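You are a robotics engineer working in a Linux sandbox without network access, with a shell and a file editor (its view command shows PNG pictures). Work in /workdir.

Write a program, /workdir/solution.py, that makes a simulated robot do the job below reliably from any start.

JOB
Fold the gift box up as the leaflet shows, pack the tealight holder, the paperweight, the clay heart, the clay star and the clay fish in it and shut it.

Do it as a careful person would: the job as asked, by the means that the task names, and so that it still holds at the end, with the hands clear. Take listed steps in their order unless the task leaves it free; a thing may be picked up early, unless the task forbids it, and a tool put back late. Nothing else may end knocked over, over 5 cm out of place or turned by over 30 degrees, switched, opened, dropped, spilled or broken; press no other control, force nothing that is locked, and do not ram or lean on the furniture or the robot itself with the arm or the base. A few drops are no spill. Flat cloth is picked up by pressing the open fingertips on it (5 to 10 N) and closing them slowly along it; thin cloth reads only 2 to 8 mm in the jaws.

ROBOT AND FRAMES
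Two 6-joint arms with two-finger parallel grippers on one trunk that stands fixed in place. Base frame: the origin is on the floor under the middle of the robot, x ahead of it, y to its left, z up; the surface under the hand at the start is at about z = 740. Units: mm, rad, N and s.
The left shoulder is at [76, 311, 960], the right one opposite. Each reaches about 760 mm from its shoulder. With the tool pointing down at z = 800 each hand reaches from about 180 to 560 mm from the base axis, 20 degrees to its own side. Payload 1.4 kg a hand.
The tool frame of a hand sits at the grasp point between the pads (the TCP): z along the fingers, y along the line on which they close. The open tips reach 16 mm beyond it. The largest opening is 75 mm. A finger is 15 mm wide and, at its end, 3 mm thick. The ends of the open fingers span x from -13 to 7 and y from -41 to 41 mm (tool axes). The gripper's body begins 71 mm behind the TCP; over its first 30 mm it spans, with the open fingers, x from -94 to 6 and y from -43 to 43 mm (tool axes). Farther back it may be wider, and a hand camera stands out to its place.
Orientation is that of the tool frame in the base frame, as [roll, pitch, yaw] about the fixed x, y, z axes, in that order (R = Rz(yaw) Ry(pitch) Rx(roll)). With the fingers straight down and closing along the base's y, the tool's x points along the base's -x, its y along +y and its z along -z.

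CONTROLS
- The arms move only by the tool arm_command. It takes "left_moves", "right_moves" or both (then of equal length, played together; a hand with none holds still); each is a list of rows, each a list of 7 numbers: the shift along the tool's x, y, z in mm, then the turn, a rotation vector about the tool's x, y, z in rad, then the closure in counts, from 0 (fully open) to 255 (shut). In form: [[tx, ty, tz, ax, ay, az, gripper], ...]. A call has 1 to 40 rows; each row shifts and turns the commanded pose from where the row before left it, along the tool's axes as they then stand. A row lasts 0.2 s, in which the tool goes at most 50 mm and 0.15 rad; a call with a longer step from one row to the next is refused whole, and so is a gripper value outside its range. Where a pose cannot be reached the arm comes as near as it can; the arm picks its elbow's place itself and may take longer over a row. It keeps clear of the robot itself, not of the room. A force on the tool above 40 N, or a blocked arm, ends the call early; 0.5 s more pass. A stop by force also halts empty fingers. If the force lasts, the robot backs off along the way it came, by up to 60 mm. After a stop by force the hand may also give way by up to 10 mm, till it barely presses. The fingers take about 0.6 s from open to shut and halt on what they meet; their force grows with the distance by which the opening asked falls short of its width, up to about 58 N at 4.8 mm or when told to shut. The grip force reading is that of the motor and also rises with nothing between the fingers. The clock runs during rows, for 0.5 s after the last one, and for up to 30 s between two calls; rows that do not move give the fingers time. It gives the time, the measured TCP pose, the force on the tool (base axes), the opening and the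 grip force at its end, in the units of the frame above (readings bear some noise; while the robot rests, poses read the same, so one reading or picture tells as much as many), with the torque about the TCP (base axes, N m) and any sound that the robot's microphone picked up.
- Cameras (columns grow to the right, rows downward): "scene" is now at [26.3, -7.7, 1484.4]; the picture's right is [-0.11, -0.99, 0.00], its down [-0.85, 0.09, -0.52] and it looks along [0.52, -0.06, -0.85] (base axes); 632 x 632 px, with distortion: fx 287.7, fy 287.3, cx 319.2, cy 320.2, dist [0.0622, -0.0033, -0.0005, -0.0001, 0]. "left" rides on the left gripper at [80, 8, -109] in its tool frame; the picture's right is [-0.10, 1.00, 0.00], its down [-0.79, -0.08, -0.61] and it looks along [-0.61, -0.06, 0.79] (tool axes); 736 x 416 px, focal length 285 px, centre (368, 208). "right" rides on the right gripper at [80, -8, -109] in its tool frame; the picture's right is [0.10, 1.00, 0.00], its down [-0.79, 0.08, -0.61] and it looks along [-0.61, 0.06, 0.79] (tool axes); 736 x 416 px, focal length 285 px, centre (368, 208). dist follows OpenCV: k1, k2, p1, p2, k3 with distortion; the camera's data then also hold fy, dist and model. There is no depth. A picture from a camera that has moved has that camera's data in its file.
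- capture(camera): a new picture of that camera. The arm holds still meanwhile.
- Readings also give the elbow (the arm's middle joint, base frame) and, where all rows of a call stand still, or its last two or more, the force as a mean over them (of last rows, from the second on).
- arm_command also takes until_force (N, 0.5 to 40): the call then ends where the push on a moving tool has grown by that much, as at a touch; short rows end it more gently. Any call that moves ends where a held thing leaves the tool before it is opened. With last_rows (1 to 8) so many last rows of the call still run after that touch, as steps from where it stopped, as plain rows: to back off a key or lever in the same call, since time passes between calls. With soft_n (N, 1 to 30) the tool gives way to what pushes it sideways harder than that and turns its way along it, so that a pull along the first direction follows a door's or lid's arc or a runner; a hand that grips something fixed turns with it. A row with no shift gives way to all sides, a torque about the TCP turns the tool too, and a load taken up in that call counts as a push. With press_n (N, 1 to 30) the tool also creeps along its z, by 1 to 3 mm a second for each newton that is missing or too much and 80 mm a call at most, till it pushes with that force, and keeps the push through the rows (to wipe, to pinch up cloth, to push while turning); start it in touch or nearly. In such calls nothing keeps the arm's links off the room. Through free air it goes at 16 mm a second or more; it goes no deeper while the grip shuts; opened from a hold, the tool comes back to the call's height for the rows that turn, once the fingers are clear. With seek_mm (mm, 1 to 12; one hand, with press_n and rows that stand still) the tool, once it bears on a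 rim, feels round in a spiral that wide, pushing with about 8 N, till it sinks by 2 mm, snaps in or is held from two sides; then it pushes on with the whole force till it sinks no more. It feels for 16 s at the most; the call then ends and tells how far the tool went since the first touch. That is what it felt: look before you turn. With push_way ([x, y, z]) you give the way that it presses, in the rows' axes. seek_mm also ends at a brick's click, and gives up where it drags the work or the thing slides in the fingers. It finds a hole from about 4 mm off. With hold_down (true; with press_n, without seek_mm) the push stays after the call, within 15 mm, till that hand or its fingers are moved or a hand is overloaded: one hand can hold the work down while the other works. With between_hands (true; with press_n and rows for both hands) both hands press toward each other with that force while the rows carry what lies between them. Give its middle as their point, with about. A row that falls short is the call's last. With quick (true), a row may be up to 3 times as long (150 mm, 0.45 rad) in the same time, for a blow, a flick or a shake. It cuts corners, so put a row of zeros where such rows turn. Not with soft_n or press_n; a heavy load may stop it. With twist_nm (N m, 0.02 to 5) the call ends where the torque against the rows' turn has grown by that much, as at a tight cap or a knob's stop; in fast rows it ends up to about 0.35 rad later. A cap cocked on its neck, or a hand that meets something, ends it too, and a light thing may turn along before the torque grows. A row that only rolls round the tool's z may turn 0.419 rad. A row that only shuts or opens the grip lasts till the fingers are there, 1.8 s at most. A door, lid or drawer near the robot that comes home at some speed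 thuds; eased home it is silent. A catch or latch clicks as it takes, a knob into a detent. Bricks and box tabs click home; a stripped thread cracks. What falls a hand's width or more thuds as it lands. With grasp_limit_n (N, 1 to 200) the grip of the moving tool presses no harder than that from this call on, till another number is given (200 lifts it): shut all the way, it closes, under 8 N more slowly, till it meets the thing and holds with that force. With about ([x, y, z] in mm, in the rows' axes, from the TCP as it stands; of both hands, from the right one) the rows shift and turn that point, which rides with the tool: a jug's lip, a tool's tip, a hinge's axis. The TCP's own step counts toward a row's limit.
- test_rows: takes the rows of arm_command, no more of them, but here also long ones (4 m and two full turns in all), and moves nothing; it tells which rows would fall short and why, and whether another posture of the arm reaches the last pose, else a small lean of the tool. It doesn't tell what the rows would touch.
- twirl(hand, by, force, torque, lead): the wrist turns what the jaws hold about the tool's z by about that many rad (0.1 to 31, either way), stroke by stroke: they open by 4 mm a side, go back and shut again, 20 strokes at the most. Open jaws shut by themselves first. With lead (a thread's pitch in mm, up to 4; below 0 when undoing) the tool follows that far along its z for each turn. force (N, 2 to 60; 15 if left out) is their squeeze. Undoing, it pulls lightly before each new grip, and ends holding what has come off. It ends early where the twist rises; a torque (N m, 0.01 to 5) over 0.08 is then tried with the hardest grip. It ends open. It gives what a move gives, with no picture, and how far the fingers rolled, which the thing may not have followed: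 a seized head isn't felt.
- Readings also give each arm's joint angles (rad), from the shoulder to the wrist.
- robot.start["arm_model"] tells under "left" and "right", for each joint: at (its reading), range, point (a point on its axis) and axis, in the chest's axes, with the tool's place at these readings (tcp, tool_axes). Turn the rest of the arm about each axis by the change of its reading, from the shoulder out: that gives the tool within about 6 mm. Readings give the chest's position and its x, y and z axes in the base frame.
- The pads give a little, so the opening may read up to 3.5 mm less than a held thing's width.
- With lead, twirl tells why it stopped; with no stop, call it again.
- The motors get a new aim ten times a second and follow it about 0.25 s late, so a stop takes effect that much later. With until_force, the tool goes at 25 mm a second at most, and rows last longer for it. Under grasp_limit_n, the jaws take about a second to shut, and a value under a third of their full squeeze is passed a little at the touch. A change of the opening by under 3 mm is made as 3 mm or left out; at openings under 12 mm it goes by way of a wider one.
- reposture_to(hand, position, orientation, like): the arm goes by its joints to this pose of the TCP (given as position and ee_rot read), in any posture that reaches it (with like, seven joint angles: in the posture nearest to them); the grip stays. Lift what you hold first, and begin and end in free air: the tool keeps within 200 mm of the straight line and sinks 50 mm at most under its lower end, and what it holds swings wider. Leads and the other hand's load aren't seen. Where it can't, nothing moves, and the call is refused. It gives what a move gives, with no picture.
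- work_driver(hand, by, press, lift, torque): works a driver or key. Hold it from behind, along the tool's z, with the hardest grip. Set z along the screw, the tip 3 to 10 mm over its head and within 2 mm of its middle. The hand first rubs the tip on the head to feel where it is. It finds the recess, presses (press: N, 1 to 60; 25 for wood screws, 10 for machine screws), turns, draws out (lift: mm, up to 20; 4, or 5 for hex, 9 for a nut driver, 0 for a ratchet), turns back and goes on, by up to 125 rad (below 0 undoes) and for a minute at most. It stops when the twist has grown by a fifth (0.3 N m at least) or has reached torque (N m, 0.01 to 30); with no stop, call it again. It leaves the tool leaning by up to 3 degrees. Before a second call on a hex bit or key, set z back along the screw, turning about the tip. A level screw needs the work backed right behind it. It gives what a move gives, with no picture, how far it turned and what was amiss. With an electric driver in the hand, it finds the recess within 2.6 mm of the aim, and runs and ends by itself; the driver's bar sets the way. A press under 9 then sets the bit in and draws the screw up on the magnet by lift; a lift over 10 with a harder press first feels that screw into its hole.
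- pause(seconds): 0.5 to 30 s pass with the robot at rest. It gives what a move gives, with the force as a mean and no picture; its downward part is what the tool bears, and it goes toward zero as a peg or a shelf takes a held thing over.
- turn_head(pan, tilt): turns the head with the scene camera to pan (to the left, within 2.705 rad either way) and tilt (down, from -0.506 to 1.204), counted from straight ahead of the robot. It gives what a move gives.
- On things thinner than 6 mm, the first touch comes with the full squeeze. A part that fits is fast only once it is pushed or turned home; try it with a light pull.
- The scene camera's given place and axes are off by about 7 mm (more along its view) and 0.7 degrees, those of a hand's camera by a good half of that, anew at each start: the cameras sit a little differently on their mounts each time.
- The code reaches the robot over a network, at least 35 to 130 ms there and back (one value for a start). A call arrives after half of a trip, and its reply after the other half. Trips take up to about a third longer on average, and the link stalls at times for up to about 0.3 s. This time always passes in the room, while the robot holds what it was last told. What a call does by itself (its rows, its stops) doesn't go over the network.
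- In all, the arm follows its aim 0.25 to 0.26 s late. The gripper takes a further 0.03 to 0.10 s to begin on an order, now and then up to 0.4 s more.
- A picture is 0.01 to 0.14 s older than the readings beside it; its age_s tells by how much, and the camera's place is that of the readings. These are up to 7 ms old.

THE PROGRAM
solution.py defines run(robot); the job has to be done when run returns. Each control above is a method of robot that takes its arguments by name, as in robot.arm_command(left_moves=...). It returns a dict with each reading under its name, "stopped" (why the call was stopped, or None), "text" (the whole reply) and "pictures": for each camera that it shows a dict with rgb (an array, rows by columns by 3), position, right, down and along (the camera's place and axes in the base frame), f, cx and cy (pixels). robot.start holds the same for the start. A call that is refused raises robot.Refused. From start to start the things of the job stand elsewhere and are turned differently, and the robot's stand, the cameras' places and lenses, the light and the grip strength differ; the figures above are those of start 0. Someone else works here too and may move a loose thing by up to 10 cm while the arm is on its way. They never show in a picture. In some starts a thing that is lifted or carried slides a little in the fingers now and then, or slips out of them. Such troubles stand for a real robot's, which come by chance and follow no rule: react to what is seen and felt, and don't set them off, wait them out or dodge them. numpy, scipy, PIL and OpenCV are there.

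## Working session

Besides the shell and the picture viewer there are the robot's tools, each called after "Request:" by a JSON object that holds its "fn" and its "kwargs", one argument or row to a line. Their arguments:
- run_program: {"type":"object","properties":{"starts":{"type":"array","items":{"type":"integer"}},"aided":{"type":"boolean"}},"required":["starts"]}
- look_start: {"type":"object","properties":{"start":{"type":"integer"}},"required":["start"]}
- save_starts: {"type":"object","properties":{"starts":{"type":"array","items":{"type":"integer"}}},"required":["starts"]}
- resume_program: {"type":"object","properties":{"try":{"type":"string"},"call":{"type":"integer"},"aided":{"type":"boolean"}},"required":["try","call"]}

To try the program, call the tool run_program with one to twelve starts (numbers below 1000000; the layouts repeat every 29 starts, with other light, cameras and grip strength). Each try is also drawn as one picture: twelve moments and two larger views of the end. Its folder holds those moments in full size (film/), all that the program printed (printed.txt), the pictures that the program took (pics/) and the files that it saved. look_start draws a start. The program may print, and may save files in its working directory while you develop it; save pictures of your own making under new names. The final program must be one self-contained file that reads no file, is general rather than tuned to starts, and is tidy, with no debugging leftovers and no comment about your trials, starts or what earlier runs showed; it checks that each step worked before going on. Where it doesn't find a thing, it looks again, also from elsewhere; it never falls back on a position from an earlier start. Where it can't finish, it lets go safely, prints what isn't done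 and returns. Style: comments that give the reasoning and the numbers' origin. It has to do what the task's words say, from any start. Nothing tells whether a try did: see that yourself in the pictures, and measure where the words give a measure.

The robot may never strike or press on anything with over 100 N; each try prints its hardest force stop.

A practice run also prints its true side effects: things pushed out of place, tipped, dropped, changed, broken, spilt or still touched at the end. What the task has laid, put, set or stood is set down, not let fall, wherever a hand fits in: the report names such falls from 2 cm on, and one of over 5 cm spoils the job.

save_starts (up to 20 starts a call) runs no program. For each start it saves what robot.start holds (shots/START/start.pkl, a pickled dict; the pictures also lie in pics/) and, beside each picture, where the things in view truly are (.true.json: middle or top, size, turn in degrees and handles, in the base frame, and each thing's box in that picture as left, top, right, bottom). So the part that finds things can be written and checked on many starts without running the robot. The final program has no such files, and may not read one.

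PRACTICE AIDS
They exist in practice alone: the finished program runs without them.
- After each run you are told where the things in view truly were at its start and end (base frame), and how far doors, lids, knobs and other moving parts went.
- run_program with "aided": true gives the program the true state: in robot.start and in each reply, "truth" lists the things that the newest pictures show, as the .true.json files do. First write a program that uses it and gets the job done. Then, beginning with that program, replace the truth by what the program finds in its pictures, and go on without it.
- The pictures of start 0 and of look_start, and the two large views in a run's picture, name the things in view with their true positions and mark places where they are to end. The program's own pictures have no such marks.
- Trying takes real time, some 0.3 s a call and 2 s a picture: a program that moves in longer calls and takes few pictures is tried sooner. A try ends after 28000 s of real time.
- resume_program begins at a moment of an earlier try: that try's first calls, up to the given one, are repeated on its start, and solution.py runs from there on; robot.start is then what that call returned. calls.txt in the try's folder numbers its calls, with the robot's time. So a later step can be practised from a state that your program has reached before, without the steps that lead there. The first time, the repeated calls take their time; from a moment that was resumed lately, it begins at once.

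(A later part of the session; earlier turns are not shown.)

```bash
cd /workdir; cat src/2see.py
```

```text
# ------------------------------------------------------------------ the box

# Box frame: origin under the middle of the floor, y toward the double front wall,
# x toward the far side. All sizes are measured on the flat blank.
CARD = 2.7
SIDE_X, SIDE_EDGE, EAR_Y, EAR_END = 96.5, 147.6, 83.3, 142.5
WALL_Y, TOP_Y, INNER_Y, INNER_EDGE = 86.7, 137.7, 144.5, 192.8
LID_END, FLAP_EDGE, WING_X, WING_EDGE = -300.8, -344.2, 92.3, 135.1

HALF_OUTLINE = [
    [(0, INNER_EDGE), (38, INNER_EDGE)], [(40, 195.8), (69, 195.8)], [(71, INNER_EDGE), (91, INNER_EDGE), (93.8, 145)],
    [(99, EAR_END), (135.6, EAR_END), (145.7, 122.4), (145.7, 84)], [(SIDE_EDGE, 83), (SIDE_EDGE, -83)],
    [(145.7, -84), (145.7, -122.4), (135.6, -EAR_END), (104, -EAR_END)],
    [(109.9, -152), (124, -170), (WING_EDGE, -191.6), (WING_EDGE, -278), (92.7, -294.9)],
    [(87.3, -302), (75.7, FLAP_EDGE), (0, FLAP_EDGE)], [(36, 77.1), (73, 77.1), (73, 81.5), (36, 81.5), (36, 77.1)]]


def blank_outline():
    """Points every 4 mm along the flat blank's outline and slots, with their outward normals."""
    points, normals = [], []
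    for line in HALF_OUTLINE:
        for a, b in zip(np.array(line[:-1], float), np.array(line[1:], float)):
            length = norm(b - a)
            along, count = (b - a) / length, int((length - 3) // 4)
            for i in range(count):
                x, y = a + along * (2 + (i + .5) / count * (length - 4))
                points += [(x, y, CARD), (-x, y, CARD)]
                normals += [(-along[1], along[0], 0), (along[1], along[0], 0)]
    return np.array(points), np.array(normals)


OUTLINE, OUTWARD = blank_outline()

# A panel: what it hangs on, the middle of its crease, the way it extends when flat, and its corners.
Panel = namedtuple("Panel", "parent hinge out corners")


def panel_table():
    def strip(parent, y, half, end, end_half):
        return Panel(parent, (0, y), (0, np.sign(y)), [(-half, y), (half, y), (end_half, end), (-end_half, end)])

    panels = {"front": strip("floor", WALL_Y, 96, TOP_Y, 96), "top": strip("front", TOP_Y, 96, INNER_Y, 94),
              "inner": strip("top", INNER_Y, 93.8, INNER_EDGE, 91), "back": strip("floor", -WALL_Y, 96, -TOP_Y, 96),
              "lid": strip("back", -TOP_Y, WING_X, LID_END, WING_X), "flap": strip("lid", LID_END, 87.3, FLAP_EDGE, 75.7)}
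    for name, sx in (("far", 1), ("near", -1)):
        panels[name + " side"] = Panel("floor", (sx * SIDE_X, 0), (sx, 0), np.array(
            [(SIDE_X, -EAR_Y), (SIDE_EDGE, -EAR_Y), (SIDE_EDGE, EAR_Y), (SIDE_X, EAR_Y)]) * [sx, 1])
        panels[name + " wing"] = Panel("lid", (sx * WING_X, -235), (sx, 0), np.array(
            [(WING_X, -142), (109.9, -152), (124, -170), (WING_EDGE, -191.6), (WING_EDGE, -278), (WING_X, -295)]) * [sx, 1])
        for end, sy in (("front", 1), ("back", -1)):
            panels[f"{name} {end} ear"] = Panel(name + " side", (sx * 122, sy * EAR_Y), (0, sy), np.array(
                [(99, EAR_Y), (145.7, EAR_Y), (145.7, 122.4), (135.6, EAR_END), (99, EAR_END)]) * [sx, sy])
    panels["floor"] = Panel(None, (0, 0), (0, 0), [(-SIDE_X, -WALL_Y), (SIDE_X, -WALL_Y), (SIDE_X, WALL_Y), (-SIDE_X, WALL_Y)])
    return {name: Panel(parent, np.r_[hinge, CARD / 2], np.r_[out, 0.], np.c_[corners, np.full(len(corners), CARD / 2)])
            for name, (parent, hinge, out, corners) in panels.items()}


PANELS = panel_table()


def panel_pose(name, angles):
    """What the folds (degrees, by panel) do to a panel's points, in the box frame."""
    parent, hinge, out, _ = PANELS[name]
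    if parent is None:
        return np.eye(4)
    axes = turn(np.radians(angles[name]) * np.cross(out, UP))
    return panel_pose(parent, angles) @ frame(axes, hinge - axes @ hinge)


def length_of(name):
    panel = PANELS[name]
    return ((panel.corners - panel.hinge) @ panel.out).max()


def underside(name, reach, along=0.0, **angles):
    """A point on a panel's outer face, `reach` from its crease and `along` it; the way that the panel
    extends; and the way into it. Panels that are not named lie flat."""
    panel, pose = PANELS[name], panel_pose(name, {**dict.fromkeys(PANELS, 0), **angles})
    point = panel.hinge * [1, 1, 0] + reach * panel.out + along * np.abs(np.cross(panel.out, UP))
    return carry(pose, point), pose[:3, :3] @ panel.out, pose[:3, 2]


def rims(angles):
    """Points every 12 mm along the rims of all panels."""
    corners = [carry(panel_pose(name, angles), panel.corners) for name, panel in PANELS.items()]
    return np.vstack([np.linspace(a, b, int(norm(b - a) / 12) + 2) for c in corners for a, b in zip(c, np.roll(c, 1, 0))])


# ----------------------------------------------------------------- pictures

# The logarithms of red and of blue over green, less those of the table.
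TINTS = {"table": (0, 0), "card": (.3, -.44), "clay fish": (-.2, .19), "tealight holder": (.16, -.17),
         "paperweight": (-.19, -.43), "clay heart": (.82, -.35), "clay star": (.27, -.83)}


class View:
    """A picture, its lens, the pose of its camera (columns: right, down, along) and the table's tint in it."""

    def __init__(self, picture, camera=None, cast=(0, 0)):
        self.picture = picture
        axes = np.column_stack([picture[key] for key in ("right", "down", "along")])
        self.camera = frame(turn(turn_of(axes)), picture["position"]) if camera is None else camera
        self.rgb = cv2.GaussianBlur(picture["rgb"].astype(np.float32), (0, 0), .7)
        red, blue = self.rgb[..., 0], self.rgb[..., 2]
        # Brown card is warm and the blue table cold, whatever the light.
        self.warmth = (red - blue) / (red + blue + 60)
        self.brown = red - .6 * blue
        # Colours are told apart beside the table's own, which takes the camera's colour cast out.
        green = self.rgb[..., 1]
        self.tint = np.log((self.rgb[..., ::2] + 6) / (green[..., None] + 6))
        nearest = norm((self.tint - cast)[..., None, :] - np.array(list(TINTS.values())), axis=-1).argmin(-1)
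        self.shows = {name: nearest == i for i, name in enumerate(TINTS)}
        # The black hands have the tint of the white holder.
        self.shows["tealight holder"] &= green > .6 * np.median(green[self.warmth <= max(-.06, self.warmth.min())])
        self.card, self.table = self.shows["card"], self.shows["table"]

    def pixels(self, points, camera=None):
        camera, lens = self.camera if camera is None else camera, self.picture
        d = (points - camera[:3, 3]) @ camera[:3, :3]
        depth = np.maximum(d[..., 2], 1)
        x, y = d[..., 0] / depth, d[..., 1] / depth
        if "dist" in lens:
            k1, k2, p1, p2, k3 = lens["dist"]
            r = np.minimum(x * x + y * y, 4)
            grow = 1 + r * (k1 + r * (k2 + r * k3))
            x, y = (x * grow + 2 * p1 * x * y + p2 * (r + 2 * x * x),
                    y * grow + 2 * p2 * x * y + p1 * (r + 2 * y * y))
        return np.stack([lens["f"] * x + lens["cx"], lens.get("fy", lens["f"]) * y + lens["cy"]], -1) - .5

    def normals(self, points, along, outward, camera=None):
        """Pixels of edge points and the edges' outward normals in the picture."""
        at = self.pixels(points, camera)
        tangent = self.pixels(points + along, camera) - at
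        normal = unit(np.c_[tangent[:, 1], -tangent[:, 0]] + 1e-9)
        return at, normal * np.where(np.sum(normal * (self.pixels(points + outward, camera) - at), 1) < 0, -1, 1)[:, None]


def sample(image, pixels):
    """The image at these pixels (rows by columns by 2); NaN outside it."""
    pixels = np.clip(pixels, -9, 9999).astype(np.float32)
    return cv2.remap(image, pixels[..., 0], pixels[..., 1], cv2.INTER_LINEAR, borderValue=(np.nan,) * 3)


def peak(values, index):
    """The fraction of a step by which each row's true peak lies beside index."""
    rows = np.arange(len(index))
    a, b, c = values[rows, index - 1], values[rows, index], values[rows, index + 1]
    return np.clip(.5 * (a - c) / np.minimum(a - 2 * b + c, -1e-6), -1, 1)


def outline_edges(view, camera, reach):
    """Where card meets table within reach (pixels) of the outline, for a camera pose in the box frame."""
    at, normal = view.normals(OUTLINE, np.cross([0, 0, 1], OUTWARD), OUTWARD, camera)
    steps = np.arange(-reach - 3, reach + 3.1, .5)
    line = at[:, None] + normal[:, None] * steps[:, None]
    warmth, brown = sample(view.warmth, line), sample(view.brown, line)
    inside, outside = warmth[:, :-12], np.minimum(warmth[:, 12:], warmth[:, 9:-3])
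    slope, steps = np.nan_to_num(brown[:, 4:-8] - brown[:, 8:-4]), steps[6:-6]
    score = slope * (inside > .03) * (outside < 0) * (inside - outside > .13) * (1 - .3 * np.abs(steps) / reach)
    best = np.clip(score.argmax(1), 1, len(steps) - 2)
    return at + normal * (steps[best] + .5 * peak(slope, best))[:, None], normal, score.max(1) > 6


def fit_outline(view, camera, reaches):
    """The camera's pose in the box frame from the flat blank's outline.
    Returns it with its 6 x 6 weight, the number of edge points that agree and their scatter."""
    scale = np.array([30, 30, 30, .1, .1, .1])
    for reach in reaches:
        edges, normal, found = outline_edges(view, camera, reach)
        if found.sum() < 30:
            return camera, None, 0, 9.0
        fit = least_squares(lambda x: np.r_[np.sum((view.pixels(OUTLINE[found], camera @ small(x)) - edges[found])
                                                   * normal[found], 1), x / scale],
                            np.zeros(6), loss="cauchy", f_scale=max(.5, reach / 6), x_scale=scale, max_nfev=15)
        camera = camera @ small(fit.x)
    good = fit.fun[:-6][np.abs(fit.fun[:-6]) < 1.2]
    return camera, fit.jac.T @ fit.jac, len(good), float(np.sqrt(np.mean(good ** 2))) if len(good) else 9.0


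def search_outline(view, camera, degrees):
    """The camera's pose in the box frame when it may be turned by that many degrees from the one given."""
    inside, outside = (np.nan_to_num(cv2.GaussianBlur(m.astype(np.float32), (0, 0), 3))
                       for m in (view.warmth > .06, view.warmth < -.06))
    grid = np.radians(np.arange(-degrees, degrees + .1, 1.5))
    tries = [camera @ frame(turn([a, b, c])) for a in grid for b in grid for c in grid[::2]]
    a, b = (np.array([view.pixels(OUTLINE[::3] + d * OUTWARD[::3], c) for c in tries]) for d in (-7, 7))
    score = np.nan_to_num(sample(inside, a) * sample(outside, b)).sum(1)
    fits = [fit_outline(view, tries[i], (20, 12, 6, 3, 3)) for i in np.argsort(-score)[:12:3]]
    return max(fits, key=lambda fit: fit[2] / (fit[3] + .15))


def table_tints(view, camera):
    """The table's tints just outside the flat blank, for a camera pose in the box frame."""
    at = view.pixels(OUTLINE + 12 * OUTWARD, camera)[:, None]
    return sample(view.tint, at)[sample(view.warmth, at) < -.02]


def table_map(view, image, xs, ys, z=TABLE):
    """The image laid onto the level z: rows along xs, columns along ys."""
    x, y = np.meshgrid(xs, ys, indexing="ij")
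    return sample(image, view.pixels(np.stack([x, y, np.full_like(x, z)], -1)))


def find_blank(view):
    """The flat blank's pose by the scene camera's given pose, and that camera's true pose beside it."""
    cell = 4.0
    xs, ys = np.arange(-200, 1200, cell), np.arange(-800, 900, cell)
    warmth = np.nan_to_num(table_map(view, view.warmth, xs, ys))
    level = np.clip(warmth / .08, -1, 1).astype(np.float32)
    best, half = (-np.inf,), 100
    for yaw in np.radians(np.arange(-180, 180, 3)):
        pattern = np.zeros((2 * half + 1,) * 2, np.float32)
        for offset, value in ((-20, 1), (-7, 1), (7, -1), (20, -1)):
            cells = np.round((OUTLINE + offset * OUTWARD) @ turn([0, 0, yaw]).T / cell).astype(int) + half
            np.add.at(pattern, (cells[:, 0], cells[:, 1]), value)
        _, score, _, (column, row) = cv2.minMaxLoc(cv2.matchTemplate(level, pattern, cv2.TM_CCORR))
        best = max(best, (score, xs[row + half], ys[column + half], yaw))
    camera, _, count, scatter = fit_outline(view, inv(on_table(*best[1:])) @ view.camera, (8, 5, 3, 3))
    if count < 200 or scatter > .5:
        return None
    seen = view.camera @ inv(camera)
    box = on_table(seen[0, 3], seen[1, 3], yaw_of(seen))
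    return box, box @ camera


def finger_outline(gap):
    """Points and directions along both fingertips' outlines, as a hand camera sees them."""
    corners = np.array([(TIP_FRONT, 6.0, -3.5), (TIP_FRONT, TIP_THICK, TIP_Z), (TIP_FRONT, 0, TIP_Z),
                        (TIP_BACK, 0, TIP_Z + .2), (-27.7, 0, -13.4)]) + [0, gap / 2, 0]
    shares = (np.linspace(.05, .9, 14), np.linspace(.3, .7, 5), np.linspace(.2, .8, 6), np.linspace(.1, .8, 12))
    points = np.vstack([a + np.outer(s, b - a) for a, b, s in zip(corners, corners[1:], shares)])
    along = np.vstack([np.tile(unit(b - a), (len(s), 1)) for a, b, s in zip(corners, corners[1:], shares)])
    return np.vstack([points, points * [1, -1, 1]]), np.vstack([along, along * [-1, 1, -1]])


def finger_edges(views, mount, gap):
    """The fingertips' outlines. They stand still in a hand's pictures, so the median shows them best."""
    grey = np.log(np.median([view.picture["rgb"].mean(2) for view in views], 0) + 10).astype(np.float32)
    points, along = finger_outline(gap)
    at = views[0].pixels(points, mount)
    tangent = views[0].pixels(points + along, mount) - at
    normal = unit(np.c_[-tangent[:, 1], tangent[:, 0]])
    shifts = np.stack(np.meshgrid(*[np.arange(-24, 25.)] * 2), -1).reshape(-1, 1, 2)
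    steps = np.arange(-3.5, 3.6, .25)
    for finger in np.split(np.arange(len(points)), 2):
        here, out = at[finger], 1.5 * normal[finger]
        contrast = np.minimum(sample(grey, here + shifts + out) - sample(grey, here + shifts - out), .7)
        here = here + shifts[np.nan_to_num(contrast).sum(1).argmax()]
        light = np.exp(sample(grey, here[:, None] + normal[finger][:, None] * steps[:, None]))
        rise = light[:, 4:] - light[:, :-4]
        weight = np.maximum(rise - .5 * rise.max(1, keepdims=True), 0) + 1e-9
        at[finger] = here + normal[finger] * (weight @ steps[2:-2] / weight.sum(1))[:, None]
    return points, at, normal


class Sighting:
    """One true pose of a hand camera, with the readings at that moment."""

    def __init__(self, arm, camera, weight):
        self.joints, self.torque = arm.joints, arm.gravity(arm.joints)
        self.rounding = inv(arm.chain(arm.joints)[0]) @ arm.reading
        self.camera = camera
        # Edge points err by 0.5 px as they share their errors; the joints' play adds 0.4 mm and 0.1 degrees.
        spread = inv(weight) * .5 ** 2 + np.diag(np.square([.4] * 3 + [.0018] * 3))
        self.whiten = inv(np.linalg.cholesky(spread))

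    def miss(self, arm, fix):
        way = inv(self.camera) @ arm.true_pose(self.joints, fix, self.torque) @ self.rounding \
            @ arm.given_mount @ small(fix[12:18])
        return self.whiten @ np.r_[way[:3, 3], turn_of(way)]


def fit_arm(arm, sightings, view=None, fingers=None):
    """Fits the arm's corrections; returns each sighting's miss in standard deviations."""
    def misses(x):
        fix = arm.USUAL + x * arm.SPREAD
        parts = [s.miss(arm, fix) for s in sightings]
        if fingers is not None:
            points, edges, normal = fingers
            parts.append(np.sum((view.pixels(points, arm.given_mount @ small(fix[12:18])) - edges) * normal, 1) / .8)
        # Soft bounds keep one bad picture from spoiling the fit.
        r = np.concatenate(parts)
        return np.r_[r / (1 + (r / 4) ** 2) ** .25, x]

    fit = least_squares(misses, (arm.fix - arm.USUAL) / arm.SPREAD, max_nfev=20, ftol=1e-4)
    arm.fix = arm.USUAL + fit.x * arm.SPREAD
    arm.aim = arm.true_pose(arm.aim_joints)
    return np.array([np.sqrt(np.mean(s.miss(arm, arm.fix) ** 2)) for s in sightings])


class Table:
    """The table top and the leaflet that stands on it, from a scene picture of the flat blank."""

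    XS, YS = np.arange(100, 1100, 3.0), np.arange(-900, 900, 3.0)

    def __init__(self, view, box):
        def mapped(mask):
            return (table_map(view, mask.astype(np.float32), self.XS, self.YS) > .5).astype(np.uint8)

        blue = cv2.morphologyEx(mapped(view.table), cv2.MORPH_OPEN, np.ones((5, 5)))
        blank = np.zeros_like(blue)
        cv2.fillConvexPoly(blank, cv2.convexHull(self.cells(carry(box, OUTLINE + 6 * OUTWARD)).astype(np.int32)), 1)
        parts = cv2.connectedComponents(blue | blank)[1]
        own = (parts == parts[blank > 0][0]) & (blue > 0)
        self.rim = cv2.convexHull(cv2.findNonZero(own.astype(np.uint8)))
        top = cv2.fillConvexPoly(np.zeros_like(blue), self.rim, 1)
        # What hides the table beyond the blank's middle, and is wider than an item, is the leaflet.
        items = mapped(cv2.dilate(sum(view.shows[name] for name in ITEMS if name != "tealight holder").astype(np.uint8), np.ones((3, 3))))
        hidden = top & ~(blue | blank | items) & (self.XS > box[0, 3])[:, None]
        hidden = cv2.morphologyEx(hidden, cv2.MORPH_OPEN, np.ones((1, 30)))
        hidden &= cv2.dilate(cv2.morphologyEx(top & ~blue & ~blank, cv2.MORPH_OPEN, np.ones((25, 60))), np.ones((9, 9)))
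        self.leaflet, self.half_width = on_table(2000, 0, 0), 0
        xs, ys = self.XS[hidden.argmax(0)][hidden.any(0)], self.YS[hidden.any(0)]
        if len(ys) > 50:
            # Its foot is the straight line that most of the hidden part's near border follows.
            lines = [np.polyfit(ys[[i, i + 40]], xs[[i, i + 40]], 1) for i in range(0, len(ys) - 40, 3)]
            foot = max((np.abs(np.polyval(line, ys) - xs) < 5 + 50 * min(0, .3 - abs(line[0])) for line in lines), key=np.sum)
            line, middle = np.polyfit(ys[foot], xs[foot], 1), (ys[foot][0] + ys[foot][-1]) / 2
            self.leaflet = on_table(np.polyval(line, middle), middle, -np.arctan(line[0]))
            # It is an A3 sheet; what is not seen of its width may be on either side.
            self.half_width = max(np.ptp(ys[foot]) / 2, 425 - np.ptp(ys[foot]) / 2)

    def cells(self, points):
        return (np.asarray(points, float)[..., 1::-1] - [self.YS[0], self.XS[0]]) / 3

    def inside(self, point):
        """How many mm a point lies within the table's edge."""
        return 3 * cv2.pointPolygonTest(self.rim, tuple(self.cells(point)), True)

    def off_leaflet(self, balls):
        """By how many mm balls stay before or beside the leaflet, which leans back by 30 degrees."""
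        x, y, z = carry(inv(self.leaflet), balls[:, :3]).T
        return (np.maximum(.46 * z - .89 * x, np.abs(y) - self.half_width) - balls[:, 3]).min()


# The items' heights (mm) and areas (square mm), in the order of packing.
ITEMS = {"clay fish": (16, 1400), "tealight holder": (19, 2370), "paperweight": (18, 1880),
         "clay heart": (16, 1430), "clay star": (16, 1200)}
Item = namedtuple("Item", "middle footprint")


def find_item(view, name, allowed, level=TABLE):
    """An item's middle and footprint (points around that middle), or None. `allowed` tells where it can be.
    A picture shows an item's flanks too; its footprint is what its outline covers both low and high."""
    height, area = ITEMS[name]
    mask = cv2.morphologyEx(view.shows[name].astype(np.uint8), cv2.MORPH_OPEN, np.ones((3, 3)))
    mask = cv2.morphologyEx(mask, cv2.MORPH_CLOSE, np.ones((3, 3)))
    cv2.drawContours(mask, cv2.findContours(mask, cv2.RETR_EXTERNAL, cv2.CHAIN_APPROX_SIMPLE)[0], -1, 1, -1)
    xs, ys = np.arange(120, 950, 1.5), np.arange(-750, 750, 1.5)
    low, high = (table_map(view, mask.astype(np.float32), xs, ys, level + share * height) > .5 for share in (.15, .85))
    count, parts, stats, middles = cv2.connectedComponentsWithStats((low & high).astype(np.uint8))
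    ring = np.array([42 * about("z", degrees)[:, 0] for degrees in range(0, 360, 10)])
    found, ground = [], (view.table | view.card).astype(np.float32)
    for i in range(1, count):
        middle = np.array([xs[0] + 1.5 * middles[i, 1], ys[0] + 1.5 * middles[i, 0], level])
        size = stats[i, 4] * 1.5 ** 2 / area
        # A gleam on the robot may have an item's colour, but no table or card around it.
        if .35 < size < 1.6 and max(stats[i, 2:4]) * 1.5 < 85 and allowed(middle) \
                and np.nan_to_num(sample(ground, view.pixels(middle + ring)[None])).mean() > .25:
            rows, columns = np.nonzero(parts == i)
            found.append((abs(np.log(size)), i, Item(middle, np.c_[xs[rows], ys[columns]] - middle[:2])))
    return min(found)[2] if found else None


class Tracker:
    """Finds the box's pose and folds by drawing it and comparing the drawing with a picture.
    The comparison is on brownness: none on the table, much on lying card, less on standing card."""

    FINE = 3         # the drawing's pixels to one of the picture

    def __init__(self, view, box):
        self.view = view
        near = view.pixels(carry(box, [(x, y, z) for x in (-200, 200) for y in (-400, 250) for z in (0, 110)]))
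        self.corner = np.maximum(near.min(0).astype(int), 0)
        window = np.s_[self.corner[1]:int(near[:, 1].max()), self.corner[0]:int(near[:, 0].max())]
        card, table = view.card[window], view.table[window]
        self.seen = sum(weight * (image - np.median(image[table])) / (np.percentile(image[card], 70) - np.median(image[table]))
                        for weight, image in ((.6, view.brown[window]), (.4, view.warmth[window]))).astype(np.float32)
        # The robot, the items and the room say nothing about the box; the blurred rim of the card does.
        self.known = cv2.morphologyEx((card | table).astype(np.uint8), cv2.MORPH_CLOSE, np.ones((5, 5))) > 0
        self.fine = cv2.resize(self.seen, None, fx=self.FINE, fy=self.FINE)

    @staticmethod
    def solids(angles):
        return [carry(panel_pose(name, angles), np.vstack([panel.corners + side * CARD / 2 * UP for side in (-1, 1)]))
                for name, panel in PANELS.items()]

    def paint(self, box, angles):
        """A picture of panel numbers, and how bright each panel is likely to be."""
        labels, solids = np.zeros(self.fine.shape, np.uint8), [carry(box, solid) for solid in self.solids(angles)]
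        eye, shades = self.view.camera[:3, 3], np.zeros(len(solids) + 1)
        # Seen from above, the higher panel hides the lower, and of two walls the nearer hides the farther.
        middles = np.array([solid.mean(0) for solid in solids])
        for i in np.argsort(middles[:, 2] - .04 * norm((middles - eye)[:, :2], axis=1)):
            at = (self.view.pixels(solids[i]) - self.corner + .5) * self.FINE - .5
            cv2.fillConvexPoly(labels, cv2.convexHull(np.round(at * 16).astype(np.int32)), int(i) + 1, shift=4)
            normal = unit(solids[i][len(solids[i]) // 2] - solids[i][0])
            shades[i + 1] = .6 + .4 * np.clip(normal[2] * np.sign(normal @ (eye - solids[i][0])), -.3, 1)
        return labels, shades

    def shrink(self, drawing):
        return cv2.resize(drawing.astype(np.float32), self.seen.shape[::-1], interpolation=cv2.INTER_AREA)

    def locate(self, box, angles):
        """The pose, within 160 mm and 36 degrees of the one given, at which the box's outline matches best."""
        half, steps = 110, 4.0 * np.arange(-150, 151)
        xs, ys = box[0, 3] + steps, box[1, 3] + steps
        level = np.nan_to_num(table_map(self.view, self.view.card.astype(np.float32) - self.view.table, xs, ys))
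        shape, (column, row) = np.zeros(self.view.card.shape, np.float32), self.corner
        shape[row:row + self.seen.shape[0], column:column + self.seen.shape[1]] = self.shrink(self.paint(box, angles)[0] > 0)
        shape = np.nan_to_num(table_map(self.view, shape, xs[40:-40], ys[40:-40]))
        pattern, best = shape - cv2.GaussianBlur(shape, (0, 0), 4), (-np.inf,)
        for degrees in np.arange(-36, 37, 1.5):
            turned = cv2.warpAffine(pattern, cv2.getRotationMatrix2D((half, half), degrees, 1), pattern.shape)
            _, score, _, (column, row) = cv2.minMaxLoc(cv2.matchTemplate(level, turned, cv2.TM_CCORR))
            best = max(best, (score, xs[row + half], ys[column + half], yaw_of(box) + np.radians(degrees)))
        return on_table(*best[1:])

    def misses(self, box, angles, shades=None):
        """The drawing less the picture. Unless given, the panels' shades are drawn toward those seen."""
        labels, likely = self.paint(box, angles)
        if shades is None:
            on = (labels > 0) & np.kron(self.known, np.ones((self.FINE,) * 2, bool))
            count, total = (np.bincount(labels[on], w, len(likely)) for w in (None, self.fine[on]))
            shades = np.clip((total + 300 * likely) / (count + 300), likely - .2, likely + .2) * (likely > 0)
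        drawing = self.shrink(shades.astype(np.float32)[labels])
        return (cv2.GaussianBlur(drawing, (0, 0), .95) - self.seen)[self.known], shades

    def cost(self, state):
        return np.log1p((self.misses(*state)[0] / .25) ** 2).sum()

    def misfit(self, box, angles):
        """The share of the picture on and around the box that contradicts the drawing."""
        around = cv2.dilate(self.shrink(self.paint(box, angles)[0] > 0), np.ones((9, 9)))[self.known] > .5
        return np.sum(np.abs(self.misses(box, angles)[0][around]) > .55) / (around.sum() + 200)

    def refine(self, box, angles, loose):
        """Fits the pose, and the angles of the loose panels, by Gauss-Newton steps."""
        def moved(x):
            return box @ frame(turn([0, 0, x[2] / 200]), [x[0], x[1], 0]), \
                {**angles, **{name: angles[name] + 1.5 * d for name, d in zip(loose, x[3:])}}

        for _ in range(4):
            miss, shades = self.misses(box, angles)
            slope = np.array([self.misses(*moved(x), shades)[0] - self.misses(*moved(-x), shades)[0]
                              for x in np.eye(3 + len(loose))]) / 2
            weighted = slope / (1 + (miss / .25) ** 2)
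            step = np.linalg.solve(weighted @ slope.T + .01 * np.eye(len(slope)), -weighted @ miss)
            box, angles = moved(np.clip(step, -4, 4))
        return box, angles

    def fit(self, box, angles, guesses):
        """The pose and the folds that suit the picture best. Each guess gives the angles of some panels;
        the first and the last differ most."""
        folds = [{**angles, **guess} for guess in guesses]
        box, best = min(((self.locate(box, fold), fold) for fold in folds[::max(1, len(folds) - 1)]), key=self.cost)
        box = self.refine(box, best, [])[0]
        return self.refine(*min(((box, fold) for fold in folds), key=self.cost), list(guesses[0]))
```

```bash
cd /workdir; cat src/3station.py src/4pack.py
```

```text
# ------------------------------------------------- moving about and looking

def tip_of(axes, toward, opening):
    """The lowest corner (tool axes) of the fingertip that lies toward that direction."""
    x = np.interp(axes[2, 0], [-.05, .05], [TIP_FRONT, TIP_BACK])
    return np.array([x, np.sign(axes[:, 1] @ toward) * opening / 2, TIP_Z])


def raised(aim, height):
    return Aim(frame(origin=height * UP) @ aim.pose, aim.opening)


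def as_balls(points, radius):
    return np.c_[points, np.full(len(points), radius)]


# One way to do a step: the mm that it has to spare, how well it is liked, the arm, and its lists of Aims.
Plan = namedtuple("Plan", "margin score arm parts")


class Station(Rig):
    """Knows where the table, the box and the items are, and takes the hands among them."""

    def __init__(self, robot):
        super().__init__(robot)
        self.box, self.table, self.scene_camera = np.eye(4), None, None
        self.angles = dict.fromkeys(PANELS, 0.0)
        self.items, self.casts = {}, {}
        self.parked = set()

    def put(self, axes, place, opening=0.0, toward=(0, 0, 0), force=(0, 0, 0)):
        """The Aim that has one fingertip at a place, pushing with a force (all in the box frame)."""
        tip, turned = axes @ tip_of(axes, np.array(toward, float), opening), self.box[:3, :3]
        return Aim(self.box @ frame(axes, place - tip), opening, np.r_[turned @ force, turned @ np.cross(tip, force)])

    def card_balls(self, folds={}):
        points = rims(self.angles | folds)
        return as_balls(carry(self.box, points[points[:, 2] > 8]), 2)

    def margin(self, arm, aims):
        """The mm by which Aims keep clear of the arm's limits, of the robot's front and of the leaflet."""
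        least, joints = np.inf, None
        for aim in aims:
            joints, miss = arm.solve(aim.pose, joints, aim.push)
            if miss > .5:
                return -10 - miss
            least = min(least, arm.room(joints), arm.room(arm.wound(joints, aim.push)),
                        self.table.off_leaflet(arm.balls(joints, aim.opening)))
        return least

    def rate(self, arm, parts, dislike=0.0):
        """A Plan from lists of Aims. More than 20 mm to spare is no better than 20."""
        margin = self.margin(arm, [aim for part in parts for aim in part[:-1:3] + part[-1:]])
        return Plan(margin, min(margin, 20) - dislike, arm, parts)

    def swept(self, arm, aims, wound=False):
        """Balls that cover the arm at all the Aims, or where its commands then are."""
        balls, joints = [], None
        for aim in aims:
            joints = arm.solve(aim.pose, joints)[0]
            balls.append(arm.balls(arm.wound(joints, aim.push * wound), aim.opening))
        return np.vstack(balls or np.zeros((1, 0, 4)))

    def route(self, arm, goal, loaded=False):
        """Rows to an Aim by way of the joints, which never meet a limit so. The shoulder lifts the hand
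        and its load over the items (20 mm high) and over the card that stands."""
        self.parked.discard(arm)
        first, last, card = arm.aim_joints, arm.solve(goal.pose)[0], self.card_balls()
        path = np.linspace(first, last, int(np.abs(last - first).max() / .08) + 2)
        load = np.array([(x, y, 8) for x in (-22, 22) for y in (-18, 18)] if loaded else np.zeros((0, 3)))

        def lifted(joints, lift):
            return np.clip(joints + [0, -lift, 0, lift, 0, 0], *(arm.limits + [.03, -.03]).T)

        def clear(joints):
            balls = np.vstack([arm.balls(joints, max(goal.opening, arm.opening)), as_balls(carry(arm.true_pose(joints), load), 9)])
            return (balls[:, 2] - balls[:, 3]).min() > TABLE + 28 and apart(balls, card) > 15

        def in_reach(joints):
            """Draws the hand back from the leaflet, or takes it out from the robot's front, by the elbow."""
            for _ in range(12):
                way = int(self.table is not None and self.table.off_leaflet(arm.balls(joints, OPEN)) < 8) - int(arm.room(joints) < 2.5)
                if way == 0:
                    break
                joints = np.clip(joints + way * np.array([0, -.03, .05, -.02, 0, 0]), *(arm.limits + [.03, -.03]).T)
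            return joints

        path = [first] + [in_reach(joints) for joints in path[1:-1]] + [last]
        lifts = maximum_filter1d([next((lift for lift in np.arange(0, .7, .025) if clear(lifted(joints, lift))), .7)
                                  for joints in path], 5)
        poses = [arm.true_pose(lifted(joints, lift)) for joints, lift in zip(path, lifts)]
        return self.track(arm, [Aim(poses[0])] + [Aim(pose, goal.opening) for pose in poses[1:] + [goal.pose]], 25 if loaded else 35)

    def travel(self, arm, goal, loaded=False):
        """Takes a hand through free air to an Aim."""
        self.play({arm: self.route(arm, goal, loaded)}, carrying=loaded)
        note(self, "hover", arm, goal)  # DEV

    def travel_together(self, goals, **options):
        """Takes the hands to their Aims. Where their ways come close, one sets off later."""
        routes = {arm: self.route(arm, goal) for arm, goal in goals.items()}
        if len(routes) == 2:
            first, second = ([self.swept(arm, [aim]) for aim in route] for arm, route in routes.items())
            room, rows = np.array([[apart(a, b) for b in second] for a in first]), np.arange(-60, 60)
            delay = max(range(-len(second), len(first)), key=lambda delay: -abs(delay) / 4 + min(
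                25, room[np.clip(rows, 0, len(first) - 1), np.clip(rows - delay, 0, len(second) - 1)].min()))
            routes = {arm: route[:1] * wait + route for (arm, route), wait in zip(routes.items(), (-delay, delay))}
        self.play(routes, **options)

    @staticmethod
    def rest(arm):
        """Up and out to the side, clear of the box and of the scene camera's view."""
        return frame(stance(180 + 30 * arm.side), [290, 500 * arm.side, TABLE + 200])

    def park(self, *arms):
        arms = [arm for arm in arms or self.arms.values() if arm not in self.parked]
        if arms:
            self.travel_together({arm: Aim(self.rest(arm), arm.opening) for arm in arms}, grasp_limit_n=200)
            self.parked.update(arms)

    def let_go(self, arm):
        """Eases a push off, then lifts the hand."""
        self.move(arm, [raised(Aim(arm.aim), height) for height in (4, 34)], 14)

    def back_out(self, arm):
        """Eases a push off, opens jaws that hold something, and draws the hand back and up."""
        gripping = arm.squeeze > 2 and arm.opening > 0 or 1 < arm.gap > arm.opening + 1
        here = Aim(arm.pose, min(OPEN, arm.gap + 16) if gripping else arm.opening)
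        back = Aim(here.pose @ frame(origin=[0, 0, -12]), here.opening)
        self.move(arm, [here] * 4 + [back, raised(back, 45)], 12)
        arm.settle()

    def retreat(self):
        """After a trouble the hands go to rest; the one that holds the box down lets go last.
        Where they are in each other's way, they take turns."""
        arms = sorted(set(self.arms.values()) - self.parked, key=lambda arm: (norm(arm.push[:3]), arm.name))
        self.unsure.update(arms)
        for step in [partial(self.back_out, arm) for arm in arms] \
                + [partial(self.park, *arms) for arms in ((), [self.right], [self.left], [self.right])]:
            try:
                step()
            except Trouble as trouble:
                print(f"While the hands backed out: {trouble}")

    def regain(self):
        """Rows only tell changes, so an arm that a stop has left unsure is given its resting pose anew."""
        for arm in sorted(self.unsure, key=lambda arm: arm.name):
            joints = arm.solve(self.rest(arm))[0]
            pose = arm.chain(joints)[0]
            try:
                self.take(self.robot.reposture_to(hand=arm.name, position=pose[:3, 3].tolist(), like=np.insert(joints, 2, 0).tolist(),
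                                                  orientation=Rotation.from_matrix(pose[:3, :3]).as_euler("xyz").tolist()))
            except self.robot.Refused as refusal:
                print(f"The {arm.name} hand cannot go to rest: {refusal}")
                continue
            arm.command, arm.aim, arm.aim_joints, arm.push = pose, self.rest(arm), joints, np.zeros(6)
            self.parked.add(arm)
            self.unsure.remove(arm)

    def survey(self):
        """Finds the flat blank. The head then stays as it is, so the scene camera's pose stays known."""
        self.park()
        for pan, tilt in ((0, 1.0), (0, .85), (.25, 1.0), (-.25, 1.0)):
            self.take(self.robot.turn_head(pan=pan, tilt=tilt))
            view = View(self.picture("scene"))
            found = find_blank(view)
            if found:
                self.box, self.scene_camera = found
                self.casts["scene"] = np.median(table_tints(view, inv(self.box) @ self.scene_camera), 0)
                view = View(view.picture, self.scene_camera, self.casts["scene"])
                self.table = Table(view, self.box)
                self.spot_items(view)
                return
        raise Trouble("the flat blank is not in sight")

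    def view(self, arm=None):
        """A new picture from a hand's camera, or from the scene camera."""
        name, camera = (arm.name, arm.pose @ arm.mount) if arm else ("scene", self.scene_camera)
        return View(self.picture(name), camera, self.casts[name])

    def on_floor(self, point):
        return np.all(np.abs(carry(inv(self.box), point)[:2]) < [SIDE_X, WALL_Y])

    def find(self, view, name, near=None):
        """An item on the table or on the box's floor; with `near`, within 130 mm of that place."""
        def allowed(middle):
            return self.table.inside(middle) > -15 and self.table.off_leaflet(as_balls([middle], 0)) > -15 \
                and (near is None or norm((middle - near)[:2]) < 130)

        item = find_item(view, name, allowed)
        x, y, _ = carry(inv(self.box), item.middle) if item else (999, 0, 0)
        return find_item(view, name, allowed, TABLE + CARD) if abs(x) < SIDE_X and LID_END < y < WALL_Y else item

    def spot_items(self, view):
        self.items = {name: item for name in ITEMS if (item := self.find(view, name))}

    def look(self, guesses=({},)):
        """Parks the hands and finds the box, the folds that the guesses name, and the items."""
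        self.park()
        view = self.view()
        for _ in range(3):
            before, tracker = self.box, Tracker(view, self.box)
            self.box, angles = tracker.fit(self.box, self.angles, guesses)
            if norm((self.box - before)[:3, 3]) < 30:
                break
        self.angles = angles
        self.spot_items(view)
        seen(self, list(guesses[0]), tracker.misfit(self.box, angles))  # DEV

    def box_moved(self):
        """Someone may have moved the box while the hands were on their way."""
        misfit = Tracker(self.view(), self.box).misfit(self.box, self.angles)
        if misfit > .02: log("   misfit", round(misfit, 3))  # DEV
        return misfit > .07

    def check_box(self):
        if self.box_moved():
            raise Trouble("the box is no longer where it was")

    def viewpoints(self, arm):
        """Poses over the blank that differ as much as they can in the joints, in the order of a short tour."""
        s, poses, joints = arm.side, [], []
        for facing in np.arange(180 - 120, 180 + 121, 30):
            for lean_x, lean_y in ((0, 0), (-25, 0), (0, 30 * s), (-20, 38 * s), (10, 15 * s), (-10, -15 * s)):
                for target, height in (((-30, 60 * s - 40), 110), ((30, 130 * s - 70), 90), ((20, -30), 140), ((-60, -110 * s - 30), 100)):
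                    axes = self.box[:3, :3] @ stance(facing, lean_x, lean_y)
                    # The target lies a little beyond the fingertips in the picture.
                    sight, camera = axes @ [-.42, 0, .91], axes @ arm.given_mount[:3, 3]
                    spot = carry(self.box, [*target, 0])
                    pose = frame(axes, spot + sight * (height + camera[2]) / sight[2] - camera)
                    if sight[2] < -.6 and self.margin(arm, [Aim(pose, OPEN)]) > 22:
                        poses.append(pose)
                        joints.append(arm.solve(pose)[0])
        joints = np.array(joints) * [2, 2, 1.5, 1.5, 2, .8]
        chosen = [int(norm(joints - joints.mean(0), axis=1).argmin())]
        while len(chosen) < 10:
            chosen.append(int(norm(joints[:, None] - joints[chosen], axis=2).min(1).argmax()))
        tour = [chosen.pop(0)]
        while chosen:
            tour.append(chosen.pop(int(norm(joints[chosen] - joints[tour[-1]], axis=1).argmin())))
        return [poses[i] for i in tour]

    def calibrate(self, arm):
        """The readings are off by degrees, but the blank's outline tells the hand camera's true pose."""
        sightings, views, tints = [], [], []
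        for pose in self.viewpoints(arm):
            self.travel(arm, Aim(pose, OPEN))
            view = View(self.picture(arm.name))
            guess = inv(self.box) @ arm.pose @ arm.mount
            camera, weight, count, scatter = search_outline(view, guess, 9 if len(sightings) < 1 else 4.5)
            log(arm.name, count, round(scatter, 2), (camera[:3, 3] - guess[:3, 3]).round(1))  # DEV
            views.append(view)
            if count >= 70 and scatter < .35:
                sightings.append(Sighting(arm, self.box @ camera, weight))
                tints.extend(table_tints(view, camera))
                fit_arm(arm, sightings)
        misses = fit_arm(arm, sightings, views[0], finger_edges(views, arm.given_mount, OPEN))
        log(misses.round(1), np.degrees(arm.fix[:6]).round(1), arm.fix[6:9].round(1), arm.fix[12:15].round(1))  # DEV
        self.park(arm)
        if np.sum(misses < 3) < 5:
            raise Trouble(f"the {arm.name} hand's camera does not make out the blank")
        self.casts[arm.name] = np.median(tints, 0)


# ------------------------------------------------------------------ the items

# Places on the box's floor. They keep within 79 mm of the middle across, for the lid's wings,
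# and leave a lane at the front for the finger that holds the box down.
SLOTS = {"clay fish": (0, -33), "tealight holder": (-51, -42), "paperweight": (50, -42),
         "clay heart": (-50, 30), "clay star": (50, 30)}
GRIP = 20.0          # N; the items weigh about 1 N


def width_of(item, facing):
    """The ends (mm from its middle) of what the pads meet of an item when the tool's x has that azimuth."""
    along, across = (item.footprint @ about("z", facing)[:2, :2]).T
    across = across[np.abs(along) < 9]
    return across.min() - 1, across.max() + 1


def fits(x, y, spare=0):
    """Whether points on the box's floor leave room for the lid's wings and flap, and for the back ears."""
    return np.abs(x).max() < 85 - spare and -78 + spare < y.min() and y.max() < 73 - spare


def item_balls(item):
    return as_balls(item.middle + np.c_[item.footprint[::9], np.full(len(item.footprint[::9]), 13)], 3)


class Packer(Station):
    def obstacles(self, name=None):
        return np.vstack([self.card_balls(), *(item_balls(item) for other, item in self.items.items() if other != name)])

    def grasps(self, name, arms):
        """Plans to take an item, best first. The jaws hold surest where it is narrowest; the hand leans,
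        about the line on which they close, only to reach far."""
        item, plans, obstacles = self.items[name], [], self.obstacles(name)
        ends = {facing: width_of(item, facing) for facing in range(0, 360, 12)}
        narrowest = min(b - a for a, b in ends.values())
        for arm in arms:
            for facing, (a, b) in ends.items():
                for lean in (0, -15, 18, 35, 48) if b - a < 64 else ():
                    axes = about("z", facing) @ stance(0, lean)
                    # The fingers reach 5 mm past the item's middle and keep 3 mm off what it lies on.
                    middle = item.middle + about("z", facing) @ [0, (a + b) / 2, 8.5 + abs(lean) / 16]
                    grasp = Aim(frame(axes, middle - axes @ [0, 0, TIP_Z - 5]), min(OPEN, b - a + 18))
                    joints, miss = arm.solve(grasp.pose)
                    if miss < .5:
                        balls = arm.balls(joints, grasp.opening)
                        margin = min(self.margin(arm, [grasp, raised(grasp, 50)]), apart(balls, obstacles) + 10)
                        dislike = .8 * max(0, b - a - narrowest - 2) + .2 * abs(lean) + abs(joints[5])
                        plans.append(Plan(margin, min(margin, 18) - dislike, arm, (grasp, b - a)))
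        return sorted((plan for plan in plans if plan.margin > 3), key=lambda plan: -plan.score)

    def placing(self, name, plan, place):
        """The best Aim that sets a held item down at a place, turned about the upright; or None."""
        item, arm, (grasp, width), obstacles = self.items[name], plan.arm, plan.parts, self.obstacles(name)
        roll, options = arm.solve(grasp.pose)[0][5], []
        for degrees in range(0, 360, 10):
            motion = frame(about("z", degrees), place) @ frame(origin=-item.middle)
            aim, body = Aim(motion @ grasp.pose, min(OPEN, width + 9)), item_balls(item)
            body[:, :3] = carry(motion, body[:, :3])
            x, y, _ = carry(inv(self.box), body[:, :3]).T
            # The fish has to lie along the box, as it is longer than its slot is wide.
            if apart(body, obstacles) < -3 or self.on_floor(place) and (not fits(x, y, 3) or name == "clay fish" and np.ptp(x) > 38):
                continue
            joints, miss = arm.solve(aim.pose)
            margin = miss < .5 and min(self.margin(arm, [aim, raised(aim, 60)]), apart(arm.balls(joints, aim.opening), obstacles) + 10)
            if margin > 3:
                options.append((min(margin, 14) - abs(joints[5] - roll) - (name == "clay fish") * np.ptp(x) / 3, degrees, aim))
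        return max(options)[2] if options else None

    def slots(self, name):
        """Places in the box: the item's own and, should that be taken, the free ones next to it."""
        others = self.obstacles(name)
        spots = sorted(product(range(-54, 55, 6), range(-42, 43, 6)), key=lambda spot: norm(np.subtract(spot, SLOTS[name])))
        places = [carry(self.box, [*spot, CARD]) for spot in [SLOTS[name]] + spots]
        reach = 13 if name == "clay fish" else np.sqrt(ITEMS[name][1] / np.pi)
        places = [place for place in places if apart(as_balls([place + 13 * UP], reach), others) > -1]
        return places[:1] + places[4:40:7]

    def free_places(self, name, arm, outline):
        """The best place on the table in easy reach, off the outline and off the other things."""
        others = np.array([item.middle for other, item in self.items.items() if other != name] + [np.zeros(3)])
        places = [np.array([x, y * arm.side, TABLE]) for x in range(270, 560, 15) for y in range(200, 580, 15)]
        places = [place for place in places if self.table.inside(place) > 50 and cdist([place], others).min() > 80
                  and self.table.off_leaflet(as_balls([place], 0)) > 100
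                  and cv2.pointPolygonTest(outline, tuple(place[:2]), True) < -75]
        return sorted(places, key=lambda place: norm(place[:2] - [380, 380 * arm.side]) + .3 * norm(place - self.items[name].middle))[:1]

    def plan_move(self, name, plans, outline, boxed):
        """One of the grasps and where it leads: into the box if that is asked and can be done, else to a free place."""
        good = [plan for plan in plans[:12] if plan.score > plans[0].score - 8]
        options = list(product(self.slots(name), good)) if boxed else []
        for place, plan in options + [(place, plan) for plan in plans[:14:2] for place in self.free_places(name, plan.arm, outline)]:
            aim = self.placing(name, plan, place)
            if aim:
                return plan, aim
        raise Trouble(f"there is no way to move the {name}")

    def rake(self, name):
        """Hooks an item that is too far away to be grasped by its far upper edge, and draws it toward the arm.
        A shut hand on its side can lean farther than an open one, and so reaches farther."""
        item, obstacles, plans = self.items[name], self.obstacles(name), []
        arm = self.left if item.middle[1] > 0 else self.right
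        outward = np.degrees(np.arctan2(*(item.middle - arm.points[0])[1::-1]))
        for swing, facing, lean, past in product((0, -20, 20), (90, 270), (50, 56, 62), (15, 9)):
            axes, back = about("z", outward + swing) @ stance(facing, -lean), -about("z", outward + swing)[:, 0]
            hook = item.middle + (width_of(item, outward + swing + 90)[0] - past) * back + (ITEMS[name][0] - 7) * UP
            aims = [Aim(frame(axes, hook + way * back - axes @ TIP), 0) for way in (0, 30, 60, 95)]
            pull = [pushing(aims[0], -1.5 * UP)] + [pushing(aim, 2 * back - 1.5 * UP) for aim in aims[1:]]
            plan = self.rate(arm, [[raised(aims[0], 40), aims[0]], pull], lean / 5 + abs(swing) / 5 - past / 2)
            room = apart(as_balls([item.middle + 13 * UP + way * back for way in (40, 60, 85)], 25), obstacles)
            plans.append(plan._replace(score=plan.score + min(0, room, apart(self.swept(arm, aims), obstacles))))
        margin, _, _, (near, pull) = max(plans, key=lambda plan: plan.score)
        log("  rake", name, item.middle, margin, near[0].pose[:3, 2])  # DEV
        if margin < 3:
            raise Trouble(f"the {name} is out of reach")
        self.travel(arm, near[0])
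        # The stretched arm is slow to arrive.
        self.move(arm, near[:1] * 8 + near[1:] * 5 + pull, 7)
        note(self, "raked", arm, pull[-1])  # DEV
        self.let_go(arm)

    def shift(self, name, outline, boxed=False):
        """Takes an item into the box, or off the outline. The hand's camera checks it from just above."""
        plans = self.grasps(name, self.arms.values())
        if not plans or plans[0].margin < 8 and norm((self.items[name].middle - plans[0].arm.points[0])[:2]) > 600:
            return self.rake(name)
        plan, place = self.plan_move(name, plans, outline, boxed)
        arm = plan.arm
        for attempt in range(5):
            hover = raised(plan.parts[0], 45)._replace(opening=OPEN)
            self.travel(arm, hover)
            before = self.items[name].middle
            item = self.find(self.view(arm), name, before)
            if item is None:
                raise Trouble(f"the {name} is no longer where it was")
            self.items[name] = item
            plan, place = self.plan_move(name, self.grasps(name, [arm]), outline, boxed)
            log("  item", name, arm.name, item.middle, (item.middle - before), round(len(item.footprint) * 2.25 / ITEMS[name][1], 2), round(plan.parts[1]), round(plan.margin), plan.parts[0].pose[:3, 2], true_item(self, name))  # DEV
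            way = inv(hover.pose) @ raised(plan.parts[0], 45).pose
            if norm(way[:3, 3]) < 15 and norm(turn_of(way)) < .5 or attempt > 1 and norm(item.middle - before) < 4:
                break
        grasp, width = plan.parts
        self.travel(arm, raised(grasp, 45))
        self.move(arm, [raised(grasp, 22), grasp], 9)
        self.play({arm: [grasp._replace(opening=0)] * 5}, grasp_limit_n=GRIP)
        log("  held", arm.gap, arm.squeeze, arm.miss(grasp))  # DEV
        if not width - 14 < arm.gap < width + 8:
            self.move(arm, [grasp] * 4 + [raised(grasp, 45)], 12)
            raise Trouble(f"the jaws did not get the {name}")
        try:
            self.move(arm, raised(grasp, 30)._replace(opening=0), 10, carrying=True)
            for _ in range(3):
                self.bring(arm, place)
                if not (boxed and self.box_moved()):
                    break
                self.travel(arm, Aim(self.rest(arm), 0), loaded=True)
                self.parked.add(arm)
                self.look()
                self.items[name] = item
                place = self.plan_move(name, [plan], self.outline(self.box), boxed)[1]
            self.set_down(arm, place)
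        except Trouble:
            # An item that is still held goes back to where it was, so that it does not fall.
            if arm.opening == 0 and arm.gap > 10:
                self.bring(arm, grasp)
                self.set_down(arm, grasp)
            raise

    def bring(self, arm, place):
        self.travel(arm, raised(place, 62 if self.on_floor(place.pose[:3, 3]) else 30)._replace(opening=0), loaded=True)
        if arm.gap < 10:
            raise Trouble("the item has slipped out of the jaws")

    def set_down(self, arm, place):
        """A light push makes sure that the item stands before the jaws open."""
        down, place = pushing(place._replace(opening=0), -2 * UP), place._replace(opening=min(OPEN, arm.gap + 11))
        self.move(arm, [raised(down, 20), down], 8, carrying=True)
        log("  down", arm.gap, arm.miss(place))  # DEV
        self.move(arm, [place] * 5 + [raised(place, 25), raised(place, 60)], 12)

    def search(self, name):
        """Looks for an item that the scene camera does not show, with the hands' cameras."""
        for arm in (self.right, self.left):
            for x, y in ((330, 440), (450, 420), (480, 200), (330, 180), (400, 0)):
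                aim = Aim(frame(stance(180, -15), [x, y * arm.side, TABLE + 170]), OPEN)
                if self.margin(arm, [aim]) > 3:
                    self.travel(arm, aim)
                    item = self.find(self.view(arm), name)
                    if item:
                        self.items[name] = item
                        return
            self.park(arm)
        raise Trouble(f"the {name} is not in sight")

    def outline(self, *poses):
        """The part of the table that the blank covers at these poses."""
        return cv2.convexHull(np.vstack([carry(pose, rims(self.angles))[:, :2] for pose in poses]).astype(np.float32))

    def clear_table(self, *poses):
        """Moves the items away that lie within a finger's room of the blank at these poses."""
        for _ in range(9):
            outline = self.outline(self.box, *poses)
            near = [name for name, item in self.items.items()
                    if cv2.pointPolygonTest(outline, tuple(item.middle[:2]), True) > -52 and not self.on_floor(item.middle)]
            if not near:
                return
            self.attempt(lambda: self.shift(near[0], outline))
        raise Trouble("the items could not be got out of the way")

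    def attempt(self, action, guesses=({},)):
        """Does something and looks at what came of it."""
        try:
            action()
            self.park()
        except Trouble as trouble:
            print(f"Trouble: {trouble}")
            log("TROUBLE", trouble)  # DEV
            self.retreat()
        self.regain()
        self.look(guesses)

    def packed(self, name):
        return name in self.items and fits(*carry(inv(self.box), item_balls(self.items[name])[:, :3]).T[:2])

    def pack(self, name):
        def action():
            if name not in self.items:
                self.search(name)
            if not self.packed(name):
                self.shift(name, self.outline(self.box), boxed=True)

        for _ in range(6):
            if self.packed(name):
                return
            self.attempt(action)
        if not self.packed(name):
            raise Trouble(f"the {name} is not in the box")
```

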